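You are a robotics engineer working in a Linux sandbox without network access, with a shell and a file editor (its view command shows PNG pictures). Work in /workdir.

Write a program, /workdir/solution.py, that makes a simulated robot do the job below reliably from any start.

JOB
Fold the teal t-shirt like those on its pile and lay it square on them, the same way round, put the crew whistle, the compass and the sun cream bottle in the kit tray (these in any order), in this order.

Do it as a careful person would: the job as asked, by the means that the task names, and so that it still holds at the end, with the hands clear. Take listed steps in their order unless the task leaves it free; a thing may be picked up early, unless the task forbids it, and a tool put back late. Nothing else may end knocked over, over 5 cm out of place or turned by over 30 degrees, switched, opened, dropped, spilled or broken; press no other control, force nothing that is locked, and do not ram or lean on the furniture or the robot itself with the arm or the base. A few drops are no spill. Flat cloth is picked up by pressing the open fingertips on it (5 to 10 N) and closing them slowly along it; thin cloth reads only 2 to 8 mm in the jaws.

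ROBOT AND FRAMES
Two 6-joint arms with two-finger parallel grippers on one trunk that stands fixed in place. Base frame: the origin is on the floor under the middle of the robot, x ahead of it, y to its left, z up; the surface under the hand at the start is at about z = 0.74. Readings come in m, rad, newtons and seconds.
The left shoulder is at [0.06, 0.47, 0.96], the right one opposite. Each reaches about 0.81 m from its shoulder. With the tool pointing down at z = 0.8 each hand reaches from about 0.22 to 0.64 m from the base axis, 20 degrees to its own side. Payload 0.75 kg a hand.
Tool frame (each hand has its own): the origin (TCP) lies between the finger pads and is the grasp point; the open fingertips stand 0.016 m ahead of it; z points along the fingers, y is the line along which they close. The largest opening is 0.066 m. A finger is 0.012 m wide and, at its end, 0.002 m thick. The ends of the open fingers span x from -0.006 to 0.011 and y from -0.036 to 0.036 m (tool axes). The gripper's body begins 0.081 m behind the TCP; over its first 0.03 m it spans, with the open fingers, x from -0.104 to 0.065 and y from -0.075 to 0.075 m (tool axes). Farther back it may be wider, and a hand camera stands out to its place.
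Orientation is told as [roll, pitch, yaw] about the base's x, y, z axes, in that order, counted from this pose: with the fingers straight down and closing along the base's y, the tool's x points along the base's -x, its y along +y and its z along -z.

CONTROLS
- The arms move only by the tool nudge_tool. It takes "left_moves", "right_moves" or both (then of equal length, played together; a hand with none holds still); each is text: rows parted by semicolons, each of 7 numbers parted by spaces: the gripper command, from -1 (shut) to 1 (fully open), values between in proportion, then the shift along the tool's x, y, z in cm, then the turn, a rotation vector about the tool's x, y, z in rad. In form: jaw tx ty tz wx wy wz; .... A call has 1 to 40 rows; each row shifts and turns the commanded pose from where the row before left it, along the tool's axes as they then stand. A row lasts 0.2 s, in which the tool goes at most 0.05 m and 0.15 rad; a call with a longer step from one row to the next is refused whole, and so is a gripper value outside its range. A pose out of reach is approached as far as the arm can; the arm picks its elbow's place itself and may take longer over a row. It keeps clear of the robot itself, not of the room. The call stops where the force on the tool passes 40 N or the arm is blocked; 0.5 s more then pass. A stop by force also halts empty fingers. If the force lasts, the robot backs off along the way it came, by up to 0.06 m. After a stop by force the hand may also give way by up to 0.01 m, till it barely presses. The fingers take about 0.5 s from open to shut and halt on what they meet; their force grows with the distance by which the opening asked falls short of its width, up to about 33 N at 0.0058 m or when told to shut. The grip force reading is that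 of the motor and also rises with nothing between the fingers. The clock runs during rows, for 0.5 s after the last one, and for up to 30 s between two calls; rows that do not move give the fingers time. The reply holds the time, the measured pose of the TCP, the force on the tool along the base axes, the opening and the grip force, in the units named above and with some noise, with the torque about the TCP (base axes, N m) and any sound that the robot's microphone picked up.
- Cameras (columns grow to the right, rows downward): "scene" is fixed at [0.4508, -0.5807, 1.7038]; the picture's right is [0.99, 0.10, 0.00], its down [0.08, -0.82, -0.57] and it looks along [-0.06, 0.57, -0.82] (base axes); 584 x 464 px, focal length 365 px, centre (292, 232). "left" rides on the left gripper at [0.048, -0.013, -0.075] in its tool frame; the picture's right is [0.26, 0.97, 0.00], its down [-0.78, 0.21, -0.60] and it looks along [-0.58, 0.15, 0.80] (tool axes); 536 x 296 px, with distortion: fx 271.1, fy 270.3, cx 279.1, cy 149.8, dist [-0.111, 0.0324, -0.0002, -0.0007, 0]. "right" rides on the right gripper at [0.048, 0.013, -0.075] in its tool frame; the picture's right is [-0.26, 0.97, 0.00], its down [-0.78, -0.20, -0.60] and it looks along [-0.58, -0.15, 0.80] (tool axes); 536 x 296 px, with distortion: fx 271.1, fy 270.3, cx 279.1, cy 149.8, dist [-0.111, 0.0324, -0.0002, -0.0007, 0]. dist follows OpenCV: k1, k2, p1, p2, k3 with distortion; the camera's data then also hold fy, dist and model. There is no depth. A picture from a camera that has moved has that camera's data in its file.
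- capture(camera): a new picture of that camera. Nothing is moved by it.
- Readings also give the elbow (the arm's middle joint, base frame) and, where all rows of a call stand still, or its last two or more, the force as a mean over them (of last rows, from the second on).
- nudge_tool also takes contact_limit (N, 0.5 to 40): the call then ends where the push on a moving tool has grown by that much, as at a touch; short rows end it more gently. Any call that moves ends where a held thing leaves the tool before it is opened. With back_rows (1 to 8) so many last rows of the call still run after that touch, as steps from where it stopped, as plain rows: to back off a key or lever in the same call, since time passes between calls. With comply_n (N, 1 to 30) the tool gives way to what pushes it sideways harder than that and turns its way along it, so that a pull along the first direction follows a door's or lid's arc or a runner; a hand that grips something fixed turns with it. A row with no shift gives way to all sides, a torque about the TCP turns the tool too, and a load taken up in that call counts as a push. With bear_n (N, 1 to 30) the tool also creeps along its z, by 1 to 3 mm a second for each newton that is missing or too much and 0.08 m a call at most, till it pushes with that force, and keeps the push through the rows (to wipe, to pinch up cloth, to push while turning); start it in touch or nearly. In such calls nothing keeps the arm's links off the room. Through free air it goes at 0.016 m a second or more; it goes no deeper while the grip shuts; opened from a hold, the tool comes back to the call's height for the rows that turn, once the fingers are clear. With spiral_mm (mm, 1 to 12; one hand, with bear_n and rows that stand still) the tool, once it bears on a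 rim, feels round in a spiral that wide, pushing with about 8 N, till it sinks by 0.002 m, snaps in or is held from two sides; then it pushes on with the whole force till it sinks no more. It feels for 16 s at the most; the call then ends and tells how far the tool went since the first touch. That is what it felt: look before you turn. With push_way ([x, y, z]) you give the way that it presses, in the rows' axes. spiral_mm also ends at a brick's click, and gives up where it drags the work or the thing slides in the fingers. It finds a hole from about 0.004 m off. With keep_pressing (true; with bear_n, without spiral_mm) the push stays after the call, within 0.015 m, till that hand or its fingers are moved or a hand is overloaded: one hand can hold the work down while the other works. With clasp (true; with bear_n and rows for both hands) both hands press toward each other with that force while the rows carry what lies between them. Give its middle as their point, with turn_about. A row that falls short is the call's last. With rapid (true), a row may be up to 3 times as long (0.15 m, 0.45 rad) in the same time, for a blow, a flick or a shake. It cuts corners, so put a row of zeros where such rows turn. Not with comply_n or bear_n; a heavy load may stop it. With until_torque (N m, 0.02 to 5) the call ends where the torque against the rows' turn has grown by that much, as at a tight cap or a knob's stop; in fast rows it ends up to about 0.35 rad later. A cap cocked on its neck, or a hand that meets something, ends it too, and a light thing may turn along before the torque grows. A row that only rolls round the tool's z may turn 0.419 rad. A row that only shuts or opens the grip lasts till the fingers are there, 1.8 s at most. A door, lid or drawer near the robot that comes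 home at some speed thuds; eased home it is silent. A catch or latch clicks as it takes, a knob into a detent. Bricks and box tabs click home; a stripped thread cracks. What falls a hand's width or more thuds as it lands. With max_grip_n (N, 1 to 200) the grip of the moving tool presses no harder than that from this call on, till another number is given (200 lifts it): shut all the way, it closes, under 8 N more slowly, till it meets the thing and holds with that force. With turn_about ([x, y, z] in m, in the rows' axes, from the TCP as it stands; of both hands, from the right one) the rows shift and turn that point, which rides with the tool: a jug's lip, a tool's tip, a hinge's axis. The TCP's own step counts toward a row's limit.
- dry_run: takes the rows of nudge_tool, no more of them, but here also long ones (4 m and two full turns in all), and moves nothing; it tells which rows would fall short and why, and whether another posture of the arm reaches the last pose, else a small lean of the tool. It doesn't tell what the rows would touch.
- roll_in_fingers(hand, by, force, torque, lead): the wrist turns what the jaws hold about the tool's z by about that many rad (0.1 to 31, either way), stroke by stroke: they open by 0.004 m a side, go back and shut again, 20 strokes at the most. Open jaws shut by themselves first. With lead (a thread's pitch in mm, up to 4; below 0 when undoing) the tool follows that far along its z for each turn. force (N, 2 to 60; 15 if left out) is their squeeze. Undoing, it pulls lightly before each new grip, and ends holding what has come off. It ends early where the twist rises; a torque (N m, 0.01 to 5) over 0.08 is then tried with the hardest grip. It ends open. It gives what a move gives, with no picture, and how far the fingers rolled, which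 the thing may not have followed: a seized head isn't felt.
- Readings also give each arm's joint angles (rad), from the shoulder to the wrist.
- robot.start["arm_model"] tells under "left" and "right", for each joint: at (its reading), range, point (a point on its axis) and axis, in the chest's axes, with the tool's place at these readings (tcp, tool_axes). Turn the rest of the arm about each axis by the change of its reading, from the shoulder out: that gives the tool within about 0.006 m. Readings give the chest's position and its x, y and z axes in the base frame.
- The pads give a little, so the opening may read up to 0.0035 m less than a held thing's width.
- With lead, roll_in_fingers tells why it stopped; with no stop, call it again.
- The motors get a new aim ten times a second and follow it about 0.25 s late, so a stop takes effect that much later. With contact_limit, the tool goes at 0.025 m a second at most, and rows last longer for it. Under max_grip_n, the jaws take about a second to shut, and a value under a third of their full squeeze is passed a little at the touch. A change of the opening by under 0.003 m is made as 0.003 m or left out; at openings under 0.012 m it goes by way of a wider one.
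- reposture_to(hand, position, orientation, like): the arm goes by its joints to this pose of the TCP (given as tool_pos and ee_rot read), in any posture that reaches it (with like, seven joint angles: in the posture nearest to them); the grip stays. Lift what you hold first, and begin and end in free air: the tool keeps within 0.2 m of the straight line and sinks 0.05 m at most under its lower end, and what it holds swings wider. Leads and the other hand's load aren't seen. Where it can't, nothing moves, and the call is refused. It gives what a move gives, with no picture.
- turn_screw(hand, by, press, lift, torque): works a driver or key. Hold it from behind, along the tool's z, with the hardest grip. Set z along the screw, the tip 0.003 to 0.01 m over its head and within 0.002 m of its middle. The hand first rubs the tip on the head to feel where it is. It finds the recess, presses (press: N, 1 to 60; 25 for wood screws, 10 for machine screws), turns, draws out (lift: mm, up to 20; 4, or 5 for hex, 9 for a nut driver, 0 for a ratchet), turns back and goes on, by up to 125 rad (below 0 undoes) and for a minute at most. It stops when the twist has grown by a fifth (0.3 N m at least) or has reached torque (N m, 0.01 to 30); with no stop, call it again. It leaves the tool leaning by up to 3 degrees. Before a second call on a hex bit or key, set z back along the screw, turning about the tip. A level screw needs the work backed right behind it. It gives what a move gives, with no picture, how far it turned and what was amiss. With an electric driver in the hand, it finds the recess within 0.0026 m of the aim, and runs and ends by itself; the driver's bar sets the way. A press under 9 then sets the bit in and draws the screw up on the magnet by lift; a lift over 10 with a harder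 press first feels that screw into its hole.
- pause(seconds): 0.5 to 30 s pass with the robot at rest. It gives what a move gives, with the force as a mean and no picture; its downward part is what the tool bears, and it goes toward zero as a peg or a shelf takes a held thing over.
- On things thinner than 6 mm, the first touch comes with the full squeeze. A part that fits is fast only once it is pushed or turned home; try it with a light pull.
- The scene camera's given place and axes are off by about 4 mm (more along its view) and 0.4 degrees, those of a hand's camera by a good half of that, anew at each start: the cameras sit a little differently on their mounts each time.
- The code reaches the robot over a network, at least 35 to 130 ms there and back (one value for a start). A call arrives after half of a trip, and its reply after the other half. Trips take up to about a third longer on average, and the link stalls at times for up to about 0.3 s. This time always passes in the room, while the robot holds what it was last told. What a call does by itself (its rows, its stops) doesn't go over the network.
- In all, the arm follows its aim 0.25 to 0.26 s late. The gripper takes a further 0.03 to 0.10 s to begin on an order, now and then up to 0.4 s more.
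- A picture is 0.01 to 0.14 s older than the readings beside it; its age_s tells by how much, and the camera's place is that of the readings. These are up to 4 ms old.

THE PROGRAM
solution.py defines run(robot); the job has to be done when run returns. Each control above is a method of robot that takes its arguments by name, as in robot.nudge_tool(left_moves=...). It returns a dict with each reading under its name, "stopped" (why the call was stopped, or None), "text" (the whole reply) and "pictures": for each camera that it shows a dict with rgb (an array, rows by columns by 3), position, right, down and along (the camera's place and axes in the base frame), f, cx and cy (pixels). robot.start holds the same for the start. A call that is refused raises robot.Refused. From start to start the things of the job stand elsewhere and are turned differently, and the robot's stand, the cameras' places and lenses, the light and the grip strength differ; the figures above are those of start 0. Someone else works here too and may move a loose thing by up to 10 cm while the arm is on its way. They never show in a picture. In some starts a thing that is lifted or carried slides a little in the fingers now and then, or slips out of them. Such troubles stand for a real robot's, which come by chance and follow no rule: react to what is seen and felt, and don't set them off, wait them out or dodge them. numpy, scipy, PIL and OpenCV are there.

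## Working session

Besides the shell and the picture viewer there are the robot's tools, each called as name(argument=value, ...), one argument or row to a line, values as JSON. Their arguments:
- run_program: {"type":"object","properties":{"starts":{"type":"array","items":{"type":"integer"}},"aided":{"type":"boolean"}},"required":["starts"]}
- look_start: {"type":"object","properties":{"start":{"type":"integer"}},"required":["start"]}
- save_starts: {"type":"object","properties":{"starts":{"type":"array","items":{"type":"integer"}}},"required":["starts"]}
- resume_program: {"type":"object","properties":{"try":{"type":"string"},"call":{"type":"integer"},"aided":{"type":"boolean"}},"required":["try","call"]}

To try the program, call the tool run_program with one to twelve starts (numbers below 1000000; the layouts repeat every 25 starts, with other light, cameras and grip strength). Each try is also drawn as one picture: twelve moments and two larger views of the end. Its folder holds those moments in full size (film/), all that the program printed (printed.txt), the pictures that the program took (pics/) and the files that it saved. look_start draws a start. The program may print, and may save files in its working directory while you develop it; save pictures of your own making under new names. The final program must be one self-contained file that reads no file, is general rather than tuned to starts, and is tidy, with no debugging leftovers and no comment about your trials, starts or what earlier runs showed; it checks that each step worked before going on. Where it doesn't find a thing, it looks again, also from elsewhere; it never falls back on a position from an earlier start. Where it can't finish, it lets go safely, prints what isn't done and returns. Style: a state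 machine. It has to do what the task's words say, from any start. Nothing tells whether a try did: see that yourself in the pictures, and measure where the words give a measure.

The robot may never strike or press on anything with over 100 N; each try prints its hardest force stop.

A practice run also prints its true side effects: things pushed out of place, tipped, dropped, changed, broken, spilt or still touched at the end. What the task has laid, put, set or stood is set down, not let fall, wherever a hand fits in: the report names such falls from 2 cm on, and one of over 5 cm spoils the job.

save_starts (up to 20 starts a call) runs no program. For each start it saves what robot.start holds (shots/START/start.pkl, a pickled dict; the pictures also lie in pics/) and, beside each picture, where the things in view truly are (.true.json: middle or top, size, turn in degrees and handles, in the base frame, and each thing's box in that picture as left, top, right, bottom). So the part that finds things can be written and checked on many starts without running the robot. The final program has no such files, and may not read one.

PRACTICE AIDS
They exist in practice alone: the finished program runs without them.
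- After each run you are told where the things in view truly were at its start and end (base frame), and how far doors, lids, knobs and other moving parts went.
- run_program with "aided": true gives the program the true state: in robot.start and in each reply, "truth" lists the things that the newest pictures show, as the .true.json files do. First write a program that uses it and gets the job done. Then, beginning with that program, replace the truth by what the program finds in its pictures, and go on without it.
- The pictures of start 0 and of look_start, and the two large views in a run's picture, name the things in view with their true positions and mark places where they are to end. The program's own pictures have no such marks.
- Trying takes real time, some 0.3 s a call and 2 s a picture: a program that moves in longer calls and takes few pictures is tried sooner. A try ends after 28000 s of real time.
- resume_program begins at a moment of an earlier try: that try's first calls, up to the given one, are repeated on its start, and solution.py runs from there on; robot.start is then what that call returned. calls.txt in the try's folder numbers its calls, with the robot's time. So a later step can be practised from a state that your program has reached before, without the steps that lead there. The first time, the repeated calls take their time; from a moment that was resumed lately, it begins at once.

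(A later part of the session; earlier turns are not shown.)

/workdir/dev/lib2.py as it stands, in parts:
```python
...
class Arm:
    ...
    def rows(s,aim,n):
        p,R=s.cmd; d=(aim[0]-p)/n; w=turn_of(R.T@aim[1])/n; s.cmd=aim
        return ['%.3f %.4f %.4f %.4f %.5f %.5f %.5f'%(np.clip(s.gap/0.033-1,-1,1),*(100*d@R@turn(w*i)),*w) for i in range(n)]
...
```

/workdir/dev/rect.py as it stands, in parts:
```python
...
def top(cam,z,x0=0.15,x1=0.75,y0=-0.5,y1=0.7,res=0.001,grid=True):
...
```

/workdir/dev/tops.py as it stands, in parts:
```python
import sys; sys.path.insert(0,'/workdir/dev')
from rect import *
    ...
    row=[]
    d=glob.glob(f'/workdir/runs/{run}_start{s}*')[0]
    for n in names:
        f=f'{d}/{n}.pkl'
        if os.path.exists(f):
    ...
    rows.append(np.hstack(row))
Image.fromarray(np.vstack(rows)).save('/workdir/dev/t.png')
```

run_program(
  starts=[1,2,5,6,9,11,19,24],
  aided=true,
)

```text
start 1: the program ran to its end; ended at 109 s after 60 calls; force stops 0; side effects: none; picture: runs/010_start1/film.png
truly, at the start (base frame, m): teal t-shirt middle [0.461, 0.05, 0.742], its own corners (two of the hem, then the upper outer ends) [[0.23, -0.117, 0.742], [0.23, 0.216, 0.742], [0.576, 0.302, 0.743], [0.576, -0.202, 0.743]], the middle of its top edge [0.664, 0.05, 0.742], 100% lying open; crew whistle middle [0.236, 0.548, 0.75], turned -21.0 degrees; kit tray top [0.318, 0.34, 0.744], turned -88.0 degrees; compass middle [0.388, 0.487, 0.749], turned 152.0 degrees; sun cream bottle middle [0.611, -0.25, 0.783], turned -87.0 degrees; kit tray middle [0.318, 0.34, 0.757], turned -88.0 degrees; folded teal t-shirt middle [0.338, -0.302, 0.771], turned -91.0 degrees; folded teal t-shirt middle [0.336, -0.3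, 0.75], turned -94.0 degrees
truly, at the end (base frame, m): teal t-shirt middle [0.364, -0.308, 0.799], its own corners (two of the hem, then the upper outer ends) [[0.376, -0.264, 0.783], [0.36, -0.236, 0.821], [0.343, -0.329, 0.783], [0.492, -0.231, 0.741]], the middle of its top edge [0.396, -0.325, 0.785], 26% lying open; crew whistle middle [0.236, 0.548, 0.75], turned -21.0 degrees; kit tray top [0.318, 0.34, 0.744], turned -88.0 degrees; compass middle [0.388, 0.487, 0.749], turned 152.0 degrees; sun cream bottle middle [0.611, -0.25, 0.783], turned -87.0 degrees; folded teal t-shirt middle [0.338, -0.302, 0.771], turned -91.0 degrees; kit tray middle [0.318, 0.34, 0.757], turned -88.0 degrees; folded teal t-shirt middle [0.336, -0.3, 0.75], turned -94.0 degrees

start 2: the program ran to its end; ended at 105 s after 58 calls; force stops 0; side effects: none; picture: runs/010_start2/film.png
truly, at the start (base frame, m): teal t-shirt middle [0.461, 0.05, 0.742], its own corners (two of the hem, then the upper outer ends) [[0.229, -0.117, 0.742], [0.23, 0.216, 0.742], [0.576, 0.302, 0.743], [0.576, -0.203, 0.743]], the middle of its top edge [0.664, 0.05, 0.742], 100% lying open; crew whistle middle [0.455, 0.477, 0.75], turned 179.0 degrees; kit tray top [0.309, 0.404, 0.744], turned -83.0 degrees; compass middle [0.462, 0.535, 0.749], turned -172.0 degrees; sun cream bottle middle [0.626, -0.336, 0.783], turned 150.0 degrees; kit tray middle [0.309, 0.404, 0.757], turned -83.0 degrees; folded teal t-shirt middle [0.367, -0.329, 0.771], turned -104.0 degrees; folded teal t-shirt middle [0.365, -0.327, 0.75], turned -107.0 degrees
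truly, at the end (base frame, m): teal t-shirt middle [0.396, -0.33, 0.796], its own corners (two of the hem, then the upper outer ends) [[0.406, -0.332, 0.783], [0.412, -0.276, 0.819], [0.413, -0.387, 0.782], [0.499, -0.293, 0.741]], the middle of its top edge [0.427, -0.366, 0.788], 30% lying open; crew whistle middle [0.455, 0.477, 0.75], turned 179.0 degrees; kit tray top [0.309, 0.404, 0.744], turned -83.0 degrees; compass middle [0.462, 0.535, 0.749], turned -172.0 degrees; sun cream bottle middle [0.626, -0.336, 0.783], turned 150.0 degrees; kit tray middle [0.309, 0.404, 0.757], turned -83.0 degrees; folded teal t-shirt middle [0.367, -0.329, 0.771], turned -104.0 degrees; folded teal t-shirt middle [0.365, -0.327, 0.75], turned -107.0 degrees

start 5: the program ran to its end; ended at 104 s after 57 calls; force stops 0; side effects: none; picture: runs/010_start5/film.png
truly, at the start (base frame, m): teal t-shirt middle [0.461, 0.05, 0.742], its own corners (two of the hem, then the upper outer ends) [[0.229, -0.117, 0.742], [0.23, 0.216, 0.742], [0.576, 0.302, 0.743], [0.576, -0.203, 0.743]], the middle of its top edge [0.664, 0.05, 0.742], 100% lying open; crew whistle middle [0.578, 0.361, 0.75], turned -48.0 degrees; kit tray top [0.316, 0.346, 0.744], turned -89.0 degrees; compass middle [0.392, 0.502, 0.749], turned 116.0 degrees; sun cream bottle middle [0.645, -0.343, 0.783], turned -10.0 degrees; kit tray middle [0.316, 0.346, 0.757], turned -89.0 degrees; folded teal t-shirt middle [0.357, -0.295, 0.771], turned -99.0 degrees; folded teal t-shirt middle [0.355, -0.297, 0.75], turned -101.0 degrees
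truly, at the end (base frame, m): teal t-shirt middle [0.381, -0.288, 0.797], its own corners (two of the hem, then the upper outer ends) [[0.292, -0.355, 0.795], [0.381, -0.277, 0.783], [0.445, -0.295, 0.782], [0.425, -0.311, 0.783]], the middle of its top edge [0.484, -0.306, 0.773], 27% lying open; crew whistle middle [0.578, 0.361, 0.75], turned -48.0 degrees; kit tray top [0.316, 0.346, 0.744], turned -89.0 degrees; compass middle [0.392, 0.502, 0.749], turned 116.0 degrees; sun cream bottle middle [0.645, -0.343, 0.783], turned -10.0 degrees; kit tray middle [0.316, 0.346, 0.757], turned -89.0 degrees; folded teal t-shirt middle [0.357, -0.295, 0.771], turned -99.0 degrees; folded teal t-shirt middle [0.355, -0.297, 0.75], turned -101.0 degrees

start 6: the program ran to its end; ended at 106 s after 59 calls; force stops 0; side effects: none; picture: runs/010_start6/film.png
truly, at the start (base frame, m): teal t-shirt middle [0.461, 0.05, 0.742], its own corners (two of the hem, then the upper outer ends) [[0.229, -0.117, 0.742], [0.23, 0.216, 0.742], [0.576, 0.302, 0.743], [0.576, -0.203, 0.743]], the middle of its top edge [0.664, 0.05, 0.742], 100% lying open; crew whistle middle [0.445, 0.542, 0.75], turned -91.0 degrees; kit tray top [0.394, 0.361, 0.744], turned -84.0 degrees; compass middle [0.28, 0.527, 0.749], turned -58.0 degrees; sun cream bottle middle [0.636, -0.304, 0.783], turned -4.0 degrees; kit tray middle [0.394, 0.361, 0.757], turned -84.0 degrees; folded teal t-shirt middle [0.357, -0.309, 0.771], turned -97.0 degrees; folded teal t-shirt middle [0.355, -0.312, 0.75], turned -99.0 degrees
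truly, at the end (base frame, m): teal t-shirt middle [0.375, -0.326, 0.803], its own corners (two of the hem, then the upper outer ends) [[0.478, -0.278, 0.782], [0.465, -0.401, 0.758], [0.378, -0.31, 0.793], [0.406, -0.358, 0.805]], the middle of its top edge [0.446, -0.326, 0.786], 23% lying open; crew whistle middle [0.445, 0.542, 0.75], turned -91.0 degrees; kit tray top [0.394, 0.361, 0.744], turned -84.0 degrees; compass middle [0.28, 0.527, 0.749], turned -58.0 degrees; sun cream bottle middle [0.636, -0.304, 0.783], turned -4.0 degrees; folded teal t-shirt middle [0.357, -0.309, 0.771], turned -97.0 degrees; kit tray middle [0.394, 0.361, 0.757], turned -84.0 degrees; folded teal t-shirt middle [0.355, -0.312, 0.75], turned -99.0 degrees

start 9: the program ran to its end; ended at 106 s after 56 calls; force stops 0; side effects: none; picture: runs/010_start9/film.png
truly, at the start (base frame, m): teal t-shirt middle [0.461, 0.05, 0.742], its own corners (two of the hem, then the upper outer ends) [[0.229, -0.117, 0.742], [0.23, 0.216, 0.742], [0.576, 0.302, 0.743], [0.576, -0.203, 0.743]], the middle of its top edge [0.664, 0.05, 0.742], 100% lying open; crew whistle middle [0.267, 0.516, 0.75], turned -11.0 degrees; kit tray top [0.363, 0.368, 0.744], turned -123.0 degrees; compass middle [0.333, 0.638, 0.749], turned 39.0 degrees; sun cream bottle middle [0.577, -0.355, 0.783], turned 83.0 degrees; kit tray middle [0.363, 0.368, 0.757], turned -123.0 degrees; folded teal t-shirt middle [0.352, -0.295, 0.771], turned -100.0 degrees; folded teal t-shirt middle [0.35, -0.296, 0.75], turned -103.0 degrees
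truly, at the end (base frame, m): teal t-shirt middle [0.358, -0.312, 0.799], its own corners (two of the hem, then the upper outer ends) [[0.488, -0.242, 0.755], [0.441, -0.39, 0.762], [0.331, -0.304, 0.786], [0.362, -0.33, 0.795]], the middle of its top edge [0.427, -0.302, 0.783], 27% lying open; crew whistle middle [0.267, 0.516, 0.75], turned -11.0 degrees; kit tray top [0.363, 0.368, 0.744], turned -123.0 degrees; compass middle [0.333, 0.638, 0.749], turned 39.0 degrees; sun cream bottle middle [0.577, -0.355, 0.783], turned 83.0 degrees; kit tray middle [0.363, 0.368, 0.757], turned -123.0 degrees; folded teal t-shirt middle [0.352, -0.295, 0.771], turned -100.0 degrees; folded teal t-shirt middle [0.35, -0.296, 0.75], turned -103.0 degrees

start 11: the program ran to its end; ended at 105 s after 59 calls; force stops 0; side effects: none; picture: runs/010_start11/film.png
truly, at the start (base frame, m): teal t-shirt middle [0.461, 0.05, 0.742], its own corners (two of the hem, then the upper outer ends) [[0.23, -0.117, 0.742], [0.23, 0.216, 0.742], [0.576, 0.302, 0.743], [0.576, -0.202, 0.743]], the middle of its top edge [0.664, 0.05, 0.742], 100% lying open; crew whistle middle [0.504, 0.405, 0.75], turned -114.0 degrees; kit tray top [0.307, 0.371, 0.744], turned -94.0 degrees; compass middle [0.401, 0.532, 0.749], turned -59.0 degrees; sun cream bottle middle [0.62, -0.297, 0.783], turned 171.0 degrees; kit tray middle [0.307, 0.371, 0.757], turned -94.0 degrees; folded teal t-shirt middle [0.387, -0.32, 0.771], turned -92.0 degrees; folded teal t-shirt middle [0.385, -0.319, 0.75], turned -95.0 degrees
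truly, at the end (base frame, m): teal t-shirt middle [0.425, -0.296, 0.797], its own corners (two of the hem, then the upper outer ends) [[0.418, -0.376, 0.806], [0.443, -0.217, 0.778], [0.418, -0.184, 0.741], [0.447, -0.304, 0.815]], the middle of its top edge [0.523, -0.252, 0.782], 23% lying open; crew whistle middle [0.504, 0.405, 0.75], turned -114.0 degrees; kit tray top [0.307, 0.371, 0.744], turned -94.0 degrees; compass middle [0.401, 0.532, 0.749], turned -59.0 degrees; sun cream bottle middle [0.62, -0.297, 0.783], turned 171.0 degrees; kit tray middle [0.307, 0.371, 0.757], turned -94.0 degrees; folded teal t-shirt middle [0.387, -0.32, 0.771], turned -92.0 degrees; folded teal t-shirt middle [0.385, -0.319, 0.75], turned -95.0 degrees

start 19: the program ran to its end; ended at 104 s after 55 calls; force stops 0; side effects: none; picture: runs/010_start19/film.png
truly, at the start (base frame, m): teal t-shirt middle [0.461, 0.05, 0.742], its own corners (two of the hem, then the upper outer ends) [[0.229, -0.117, 0.742], [0.23, 0.216, 0.742], [0.576, 0.302, 0.743], [0.576, -0.203, 0.743]], the middle of its top edge [0.664, 0.05, 0.742], 100% lying open; crew whistle middle [0.378, 0.521, 0.75], turned -171.0 degrees; kit tray top [0.339, 0.381, 0.744], turned -110.0 degrees; compass middle [0.302, 0.588, 0.749], turned -1.0 degrees; sun cream bottle middle [0.699, -0.309, 0.783], turned -34.0 degrees; kit tray middle [0.339, 0.381, 0.757], turned -110.0 degrees; folded teal t-shirt middle [0.402, -0.342, 0.771], turned -106.0 degrees; folded teal t-shirt middle [0.401, -0.339, 0.75], turned -109.0 degrees
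truly, at the end (base frame, m): teal t-shirt middle [0.491, 0.081, 0.752], its own corners (two of the hem, then the upper outer ends) [[0.325, 0.127, 0.743], [0.578, 0.125, 0.769], [0.539, 0.038, 0.761], [0.509, 0.131, 0.753]], the middle of its top edge [0.632, 0.073, 0.742], 34% lying open; crew whistle middle [0.378, 0.521, 0.75], turned -171.0 degrees; kit tray top [0.339, 0.381, 0.744], turned -110.0 degrees; compass middle [0.302, 0.588, 0.749], turned -1.0 degrees; sun cream bottle middle [0.699, -0.309, 0.783], turned -34.0 degrees; kit tray middle [0.339, 0.381, 0.757], turned -110.0 degrees; folded teal t-shirt middle [0.402, -0.342, 0.771], turned -106.0 degrees; folded teal t-shirt middle [0.401, -0.339, 0.75], turned -109.0 degrees

start 24: the program ran to its end; ended at 108 s after 57 calls; force stops 1, the hardest at 40 N; side effects: none; picture: runs/010_start24/film.png
truly, at the start (base frame, m): teal t-shirt middle [0.461, 0.05, 0.742], its own corners (two of the hem, then the upper outer ends) [[0.229, -0.117, 0.742], [0.23, 0.216, 0.742], [0.576, 0.302, 0.743], [0.576, -0.203, 0.743]], the middle of its top edge [0.664, 0.05, 0.742], 100% lying open; crew whistle middle [0.468, 0.525, 0.75], turned 134.0 degrees; kit tray top [0.311, 0.341, 0.744], turned -83.0 degrees; compass middle [0.368, 0.592, 0.749], turned -78.0 degrees; sun cream bottle middle [0.605, -0.25, 0.783], turned -171.0 degrees; kit tray middle [0.311, 0.341, 0.757], turned -83.0 degrees; folded teal t-shirt middle [0.376, -0.319, 0.771], turned -98.0 degrees; folded teal t-shirt middle [0.374, -0.321, 0.75], turned -101.0 degrees
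truly, at the end (base frame, m): teal t-shirt middle [0.477, 0.064, 0.752], its own corners (two of the hem, then the upper outer ends) [[0.582, 0.023, 0.774], [0.516, 0.212, 0.759], [0.49, -0.01, 0.754], [0.488, 0.095, 0.755]], the middle of its top edge [0.581, 0.065, 0.742], 28% lying open; crew whistle middle [0.468, 0.525, 0.75], turned 134.0 degrees; kit tray top [0.311, 0.341, 0.744], turned -83.0 degrees; compass middle [0.368, 0.592, 0.749], turned -78.0 degrees; sun cream bottle middle [0.605, -0.25, 0.783], turned -171.0 degrees; kit tray middle [0.311, 0.341, 0.757], turned -83.0 degrees; folded teal t-shirt middle [0.376, -0.319, 0.771], turned -98.0 degrees; folded teal t-shirt middle [0.374, -0.321, 0.75], turned -101.0 degrees
```

```bash
cd /workdir; cat > dev/grid.py <<'E'
import sys; sys.path.insert(0,'/workdir/dev')
from rect import *
import glob, os
# usage: grid.py run starts name:x0:x1:y0:y1:z,... res  (columns = starts)
run=sys.argv[1]; starts=sys.argv[2].split(','); res=float(sys.argv[4]); rows=[]
for spec in sys.argv[3].split(','):
    n,*v=spec.split(':'); x0,x1,y0,y1,z=map(float,v); row=[]
    for s in starts:
        d=glob.glob(f'/workdir/runs/{run}_start{s}')[0]; f=f'{d}/{n}.pkl'
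        if os.path.exists(f):
            im=top(pickle.load(open(f,'rb')),z,x0,x1,y0,y1,res,grid=False); im=np.clip(im.astype(float)*1.35,0,255).astype(np.uint8)
            for x in np.arange(0.2,x1,0.1):
                if x>x0: im[min(im.shape[0]-1,max(0,int(round((x1-x)/res)))),::8]=(255,0,0)
            for y in np.arange(-0.6,y1,0.1):
                c=int(round((y1-y)/res))
                if 0<=c<im.shape[1]: im[::8,c]=(255,0,0)
        else: im=np.zeros((len(np.arange(x1,x0,-res)),len(np.arange(y1,y0,-res)),3),np.uint8)
        cv2.putText(im,f'{s} {n}',(2,12),0,0.45,(0,0,255),1); row.append(im)
    rows.append(np.hstack(row))
W=max(r.shape[1] for r in rows)
Image.fromarray(np.vstack([np.pad(r,((0,0),(0,W-r.shape[1]),(0,0))) for r in rows])).save('/workdir/dev/t.png')
E
python3 dev/grid.py 010 1,2,5,6,9,11,19,24 s1:0.2:0.55:-0.13:0.23:0.746,s2:0.2:0.7:-0.13:0.23:0.746,s4:0.3:0.68:-0.13:0.23:0.75,s6:0.2:0.56:-0.49:-0.13:0.79 0.0018; for s in 1 2 5 6 9 11 19 24; do echo $s $(grep "^close" runs/010_start$s/log.txt | sed 's/.*gap=\([0-9.]*\).*/\1/'); done
```

```text
1 0.0 0.0019 0.0021 0.0023 0.0 0.0044 0.0076
2 0.004 0.0022 0.0022 0.0034 0.0 0.0034 0.007
5 0.0021 0.0049 0.0026 0.0026 0.0034 0.0013 0.0065
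6 0.0 0.0 0.002 0.0027 0.0031 0.0016 0.0043
9 0.0 0.0 0.0016 0.0022 0.0024 0.0034 0.0045
11 0.0 0.0 0.0023 0.0023 0.0034 0.0 0.0042
19 0.0129 0.0143 0.0024 0.0032 0.0154 0.0109 0.0357
24 0.0109 0.0112 0.0117 0.0146 0.0034 0.007 0.0484
```

View /workdir/dev/t.png

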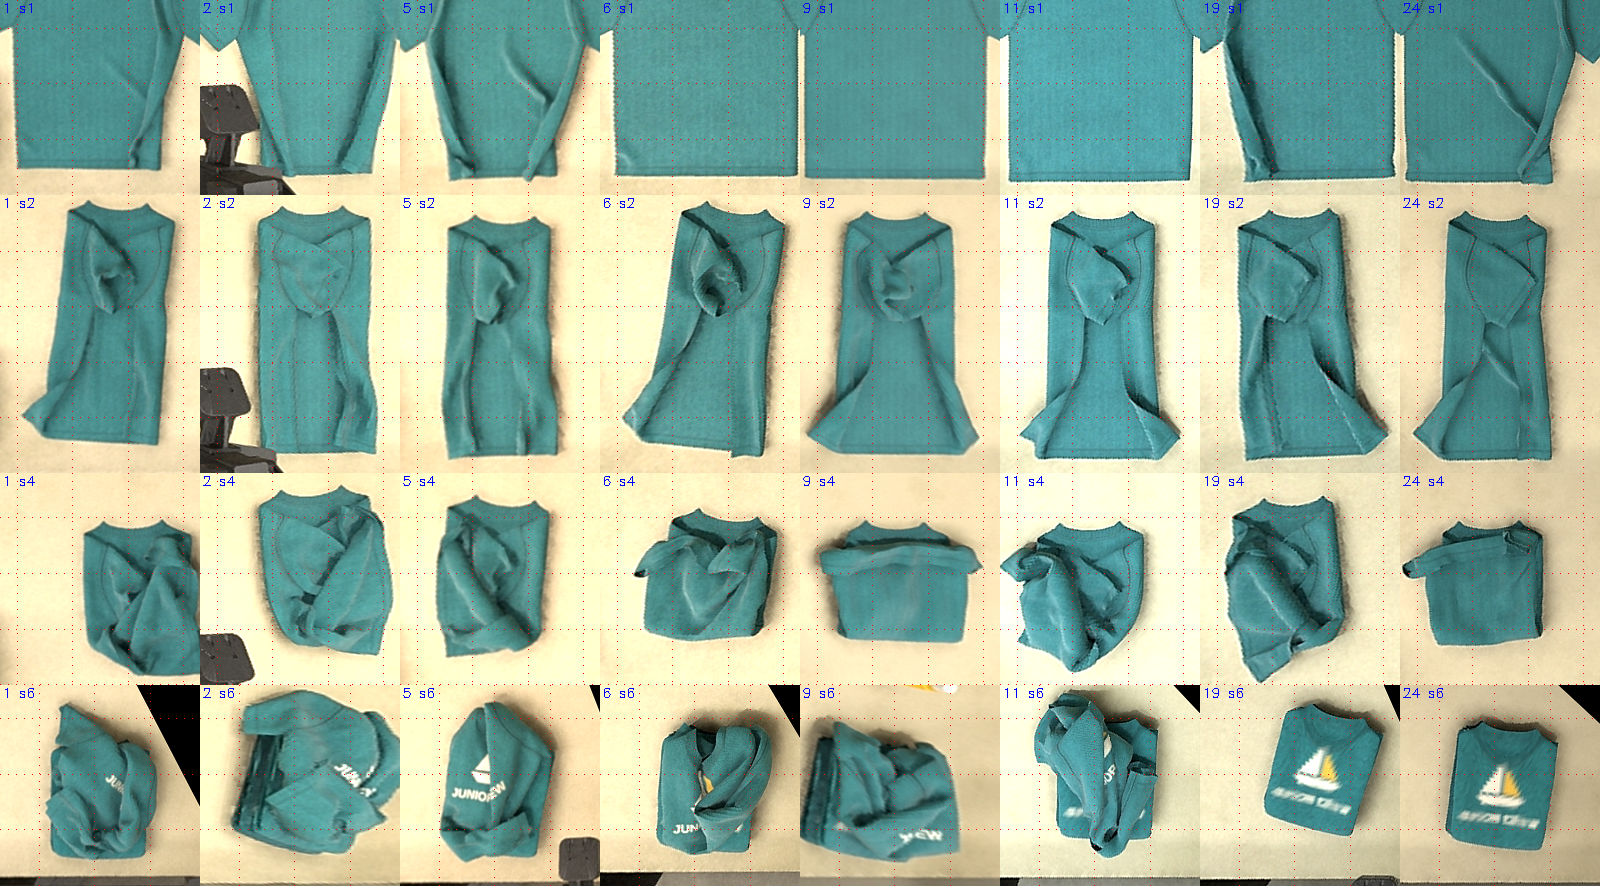

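```bash
cd /workdir; for s in 1 2 9; do echo $s; grep "^press\|^close" runs/010_start$s/log.txt | cut -c1-7,22-140 | head -22; done; python3 - <<'E'
import numpy as np, cv2
from PIL import Image
rows=[]
for items in ([(1,'hm_0l'),(1,'hm_1l'),(1,'hm_0r'),(1,'hm_1r'),(9,'hm_0l'),(9,'hm_1l')],[(2,'hm_0l'),(2,'hm_1l'),(2,'hf_0l'),(2,'hf_1l'),(2,'hf_0r'),(2,'hf_1r')],[(5,'hf_0l'),(5,'hf_1l'),(5,'hf_0r'),(5,'hf_1r'),(11,'sl_0r'),(11,'sl_1r')]):
    r=[]
    for s,n in items:
        im=np.array(Image.open(f'runs/010_start{s}/{n}.png'))[0:220,140:400].copy(); cv2.putText(im,f'{s} {n}',(2,12),0,0.45,(255,0,0),1); r.append(im)
    rows.append(np.hstack(r))
Image.fromarray(np.vstack(rows)).save('dev/m0.png')
E
```

```text
1
press   tip=[0.26  0.21  0.743] e=[0. 0. 3.] tilt=6 F=[-0. -0. 14.] gap=0.0347 ff=0.1  
press   tip=[ 0.258 -0.112  0.739] e=[-2. -1. -0.] tilt=6 F=[-2. -4.  3.] gap=0.0353 ff=0.0  
press2  tip=[0.26  0.21  0.743] e=[0. 0. 2.] tilt=6 F=[ 2. -1. 12.] gap=0.0347 ff=0.1  
press2  tip=[ 0.258 -0.112  0.736] e=[-2. -1. -0.] tilt=6 F=[-2. -4.  2.] gap=0.0353 ff=0.0  
press2 l tip=[0.26  0.211 0.744] e=[0. 1. 2.] tilt=6 F=[ 2. -2. 11.] gap=0.0349 ff=0.1  
press2 r tip=[ 0.259 -0.111  0.735] e=[-1. -0.  2.] tilt=6 F=[-4. -6.  5.] gap=0.0353 ff=0.0  
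close  l tip=[0.262 0.192 0.743] e=[2. 0. 1.] tilt=6 F=[-4.  6.  6.] gap=0.0 ff=25.2  
close  r tip=[ 0.263 -0.092  0.736] e=[3. 1. 2.] tilt=6 F=[-3. -5.  3.] gap=0.0019 ff=11.1  
press  1 l tip=[0.549 0.281 0.744] e=[ 4. -0.  6.] tilt=1 F=[-9.  3. 10.] gap=0.0349 ff=0.0  
press  1 r tip=[ 0.513 -0.172  0.737] e=[-0. -2.  0.] tilt=1 F=[-12.  -7.   8.] gap=0.0353 ff=1.2  
press2 1 l tip=[0.55  0.281 0.744] e=[ 5. -0.  5.] tilt=1 F=[-8.  2.  4.] gap=0.0351 ff=0.1  
press2 1 r tip=[ 0.513 -0.172  0.737] e=[ 0. -2.  5.] tilt=1 F=[-17. -10.  13.] gap=0.0357 ff=2.4  
close  5 l tip=[0.55  0.265 0.742] e=[5. 2. 3.] tilt=1 F=[-8.  4.  5.] gap=0.0021 ff=21.7  
close  5 r tip=[ 0.52  -0.151  0.738] e=[7. 1. 5.] tilt=1 F=[-8. -8.  5.] gap=0.0023 ff=32.2  
press  1 l tip=[0.287 0.107 0.749] e=[ 5. -5.  7.] tilt=16 F=[-4.  5. 11.] gap=0.0407 ff=0.1  
press  1 r tip=[ 0.281 -0.018  0.741] e=[-0.  1.  1.] tilt=16 F=[-4. -5.  2.] gap=0.0412 ff=0.1  
press2 1 l tip=[0.288 0.107 0.751] e=[ 6. -5.  5.] tilt=17 F=[ 3. -4. -4.] gap=0.0412 ff=0.0  
press2 1 r tip=[ 0.282 -0.016  0.739] e=[0. 2. 2.] tilt=16 F=[-3. -6.  5.] gap=0.0412 ff=0.1  
press2 1 l tip=[0.288 0.107 0.752] e=[ 7. -5.  4.] tilt=17 F=[ 3. -3. -4.] gap=0.0412 ff=0.1  
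press2 1 r tip=[ 0.282 -0.015  0.739] e=[1. 3. 4.] tilt=16 F=[-3. -7.  6.] gap=0.0409 ff=0.1  
close  3 l tip=[0.305 0.11  0.749] e=[ 3. -2.  2.] tilt=16 F=[-5.  4.  2.] gap=0.0 ff=25.9  
close  3 r tip=[ 0.302 -0.013  0.737] e=[-1.  5.  3.] tilt=16 F=[-5. -6.  4.] gap=0.0044 ff=9.0  
2
press   tip=[0.263 0.207 0.741] e=[ 3. -3.  1.] tilt=6 F=[-4.  4.  7.] gap=0.0358 ff=0.1  
press   tip=[ 0.261 -0.112  0.743] e=[ 2. -1.  4.] tilt=6 F=[0. 0. 8.] gap=0.0355 ff=0.0  
press2  tip=[0.264 0.205 0.741] e=[ 4. -5.  1.] tilt=5 F=[-4.  6. 11.] gap=0.0356 ff=0.0  
press2  tip=[ 0.261 -0.112  0.743] e=[ 2. -1.  3.] tilt=6 F=[0. 1. 9.] gap=0.0355 ff=0.1  
close  l tip=[0.264 0.187 0.741] e=[ 4. -5.  2.] tilt=5 F=[-2.  6.  7.] gap=0.004 ff=21.6  
close  r tip=[ 0.263 -0.094  0.744] e=[ 4. -1.  3.] tilt=6 F=[-2. -6.  3.] gap=0.0022 ff=20.4  
press  7 l tip=[0.513 0.263 0.741] e=[ 7. -0.  3.] tilt=1 F=[-8.  3.  8.] gap=0.0358 ff=0.0  
press  7 r tip=[ 0.517 -0.171  0.743] e=[3. 0. 6.] tilt=1 F=[-2. -1.  8.] gap=0.036 ff=0.0  
close  2 l tip=[0.513 0.247 0.742] e=[7. 2. 4.] tilt=1 F=[-7.  5.  6.] gap=0.0022 ff=31.5  
close  2 r tip=[ 0.519 -0.153  0.743] e=[5. 0. 6.] tilt=1 F=[-8. -6.  4.] gap=0.0034 ff=8.6  
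press  3 l tip=[0.247 0.115 0.75 ] e=[-1.  1.  8.] tilt=16 F=[1. 0. 2.] gap=0.0421 ff=0.1  ["left hand out of reach, approache
press  3 r tip=[ 0.247 -0.017  0.747] e=[-1. -1.  6.] tilt=15 F=[-2. -6.  4.] gap=0.0425 ff=0.1  ["left hand out of reach, app
press2 4 l tip=[0.247 0.116 0.756] e=[-1.  2.  9.] tilt=16 F=[ 2. -4. -4.] gap=0.0421 ff=0.1  
press2 4 r tip=[ 0.246 -0.016  0.747] e=[-2.  0.  5.] tilt=15 F=[1. 0. 1.] gap=0.0425 ff=0.3  
press2 1 l tip=[0.246 0.116 0.761] e=[-2.  2.  8.] tilt=16 F=[ 4. -5. -6.] gap=0.0421 ff=0.1  
press2 1 r tip=[ 0.246 -0.017  0.747] e=[-2. -1.  4.] tilt=15 F=[1. 0. 1.] gap=0.0425 ff=0.0  
close  1 l tip=[0.269 0.115 0.761] e=[0. 1. 9.] tilt=16 F=[-4.  4.  2.] gap=0.0 ff=22.0  
close  1 r tip=[ 0.269 -0.014  0.748] e=[-0.  2.  6.] tilt=16 F=[-3. -6.  1.] gap=0.0034 ff=5.1  
press  1 r tip=[0.427 0.043 0.75 ] e=[ 5. -3.  7.] tilt=12 F=[ 4.  6. 14.] gap=0.0563 ff=0.2  
close  4 r tip=[0.448 0.048 0.747] e=[-2.  2. 10.] tilt=17 F=[-1.  2. 10.] gap=0.007 ff=7.7  
9
press   tip=[0.261 0.214 0.743] e=[ 1. -1.  3.] tilt=6 F=[-2.  2.  6.] gap=0.0258 ff=0.0  
press   tip=[ 0.261 -0.116  0.742] e=[ 2. -1.  2.] tilt=6 F=[-3. -4.  9.] gap=0.027 ff=0.0  
close  l tip=[0.263 0.197 0.744] e=[ 3. -4.  3.] tilt=5 F=[-2.  4.  2.] gap=0.0 ff=25.9  
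close  r tip=[ 0.263 -0.099  0.743] e=[4. 3. 3.] tilt=5 F=[-3. -5.  4.] gap=0.0 ff=15.6  
press  4 l tip=[0.546 0.288 0.743] e=[0. 2. 6.] tilt=0 F=[-4. -0.  9.] gap=0.027 ff=0.1  
press  4 r tip=[ 0.55  -0.184  0.742] e=[4. 3. 5.] tilt=1 F=[-8. -4.  5.] gap=0.027 ff=0.1  
close  6 l tip=[0.549 0.274 0.743] e=[3. 2. 6.] tilt=1 F=[-7.  4.  4.] gap=0.0016 ff=32.7  
close  6 r tip=[ 0.551 -0.174  0.742] e=[ 5. -1.  5.] tilt=1 F=[-9. -7.  4.] gap=0.0022 ff=33.3  
press  3 l tip=[0.277 0.113 0.746] e=[ 4. -2.  4.] tilt=16 F=[-1.  1. 13.] gap=0.0323 ff=0.1  
press  3 r tip=[ 0.273 -0.012  0.744] e=[1. 3. 3.] tilt=16 F=[-3. -7.  9.] gap=0.0317 ff=0.2  
close  9 l tip=[0.291 0.11  0.746] e=[ 3. -5.  5.] tilt=17 F=[-5.  2.  8.] gap=0.0024 ff=32.6  
close  9 r tip=[ 0.292 -0.008  0.743] e=[3. 7. 4.] tilt=16 F=[-4. -4.  6.] gap=0.0034 ff=32.8  
press  3 r tip=[0.377 0.049 0.744] e=[ 2. -1.  3.] tilt=7 F=[ 2.  5. 13.] gap=0.0563 ff=0.2  
press2 5 r tip=[0.377 0.049 0.744] e=[ 2. -1.  6.] tilt=7 F=[ 1.  2. 16.] gap=0.0565 ff=0.7  
close  2 r tip=[0.402 0.056 0.745] e=[-1.  6. 11.] tilt=11 F=[-7. -5. 14.] gap=0.0045 ff=10.1  
```

View /workdir/dev/m0.png

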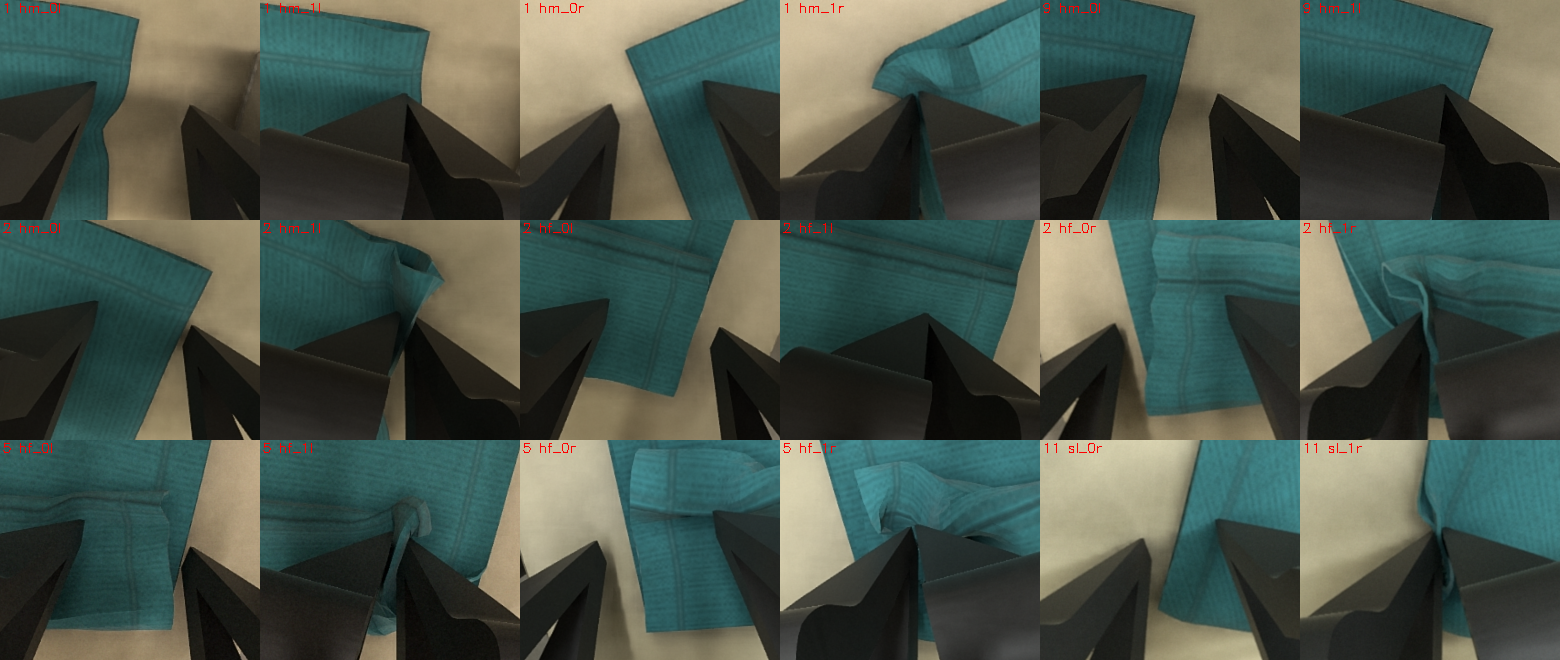

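```bash
cd /workdir; grep -h -o "\[\".*\|\['.*" runs/010_start*/log.txt | cut -c1-220 | sort | uniq -c | sort -rn | head; grep -h "stopped" runs/010_start24/log.txt | cut -c1-200; grep -h "^half\|^lift" runs/010_start5/log.txt | cut -c1-150; grep -h "^fold" runs/010_start5/log.txt | cut -c1-150
```

```text
      2 ["left hand out of reach, approached as far as the arm can: row 4 (row 4: the arm would meet the robot's body; short by 0.006 m and 0.0 rad)", "right hand out of reach, approached as far as the arm can: row 4 (row 4: the
      1 ['right hand out of reach, approached as far as the arm can: row 9 (row 9: joint 2 at its end (1 is at the shoulder); short by 0.007 m and 0.0 rad)']
close   c49 t=89.2/728 r tip=[0.376 0.068 0.746] e=[-26.   2.   9.] tilt=10 F=[-3. -4.  1.] gap=0.0484 ff=0.1 stopped in row 5 (right hand): the force on the tool passed its limit at 40 N (the reading
lift    c40 t=63.2/520 l tip=[0.293 0.112 0.922] e=[ 3. -1.  2.] tilt=16 F=[-0. -0. -4.] gap=0.0034 ff=12.1  
lift    c40 t=63.2/520 r tip=[ 0.294 -0.018  0.918] e=[ 4. -1. -2.] tilt=15 F=[-1. -0. -4.] gap=0.0 ff=25.9  
half    c42 t=67.1/570 l tip=[0.573 0.119 0.772] e=[-3.  3. -1.] tilt=15 F=[-11.   5.   1.] gap=0.0034 ff=10.7  
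half    c42 t=67.1/570 r tip=[ 0.576 -0.011  0.779] e=[-0.  3.  6.] tilt=30 F=[-3. -3.  1.] gap=0.0 ff=25.7  
lift    c51 t=87.8/713 r tip=[0.472 0.011 1.035] e=[ 1.  0. -7.] tilt=28 F=[-0.  0. -4.] gap=0.006 ff=25.6  
fold    c10 t=12.5/78 r tip=[ 0.261 -0.009  0.761] e=[2. 1. 0.] tilt=6 F=[-3. -8.  1.] gap=0.0049 ff=5.2  
fold    c13 t=18.8/152 l tip=[0.26  0.107 0.763] e=[ 0. -3.  2.] tilt=6 F=[-3.  4.  1.] gap=0.0021 ff=22.5  
fold    c24 t=35.1/284 r tip=[0.534 0.058 0.764] e=[-1. -1.  3.] tilt=35 F=[2. 2. 1.] gap=0.0026 ff=32.1  
fold    c28 t=44.8/410 l tip=[0.536 0.038 0.762] e=[1. 1. 1.] tilt=14 F=[-5.  5.  2.] gap=0.0026 ff=33.6  
```

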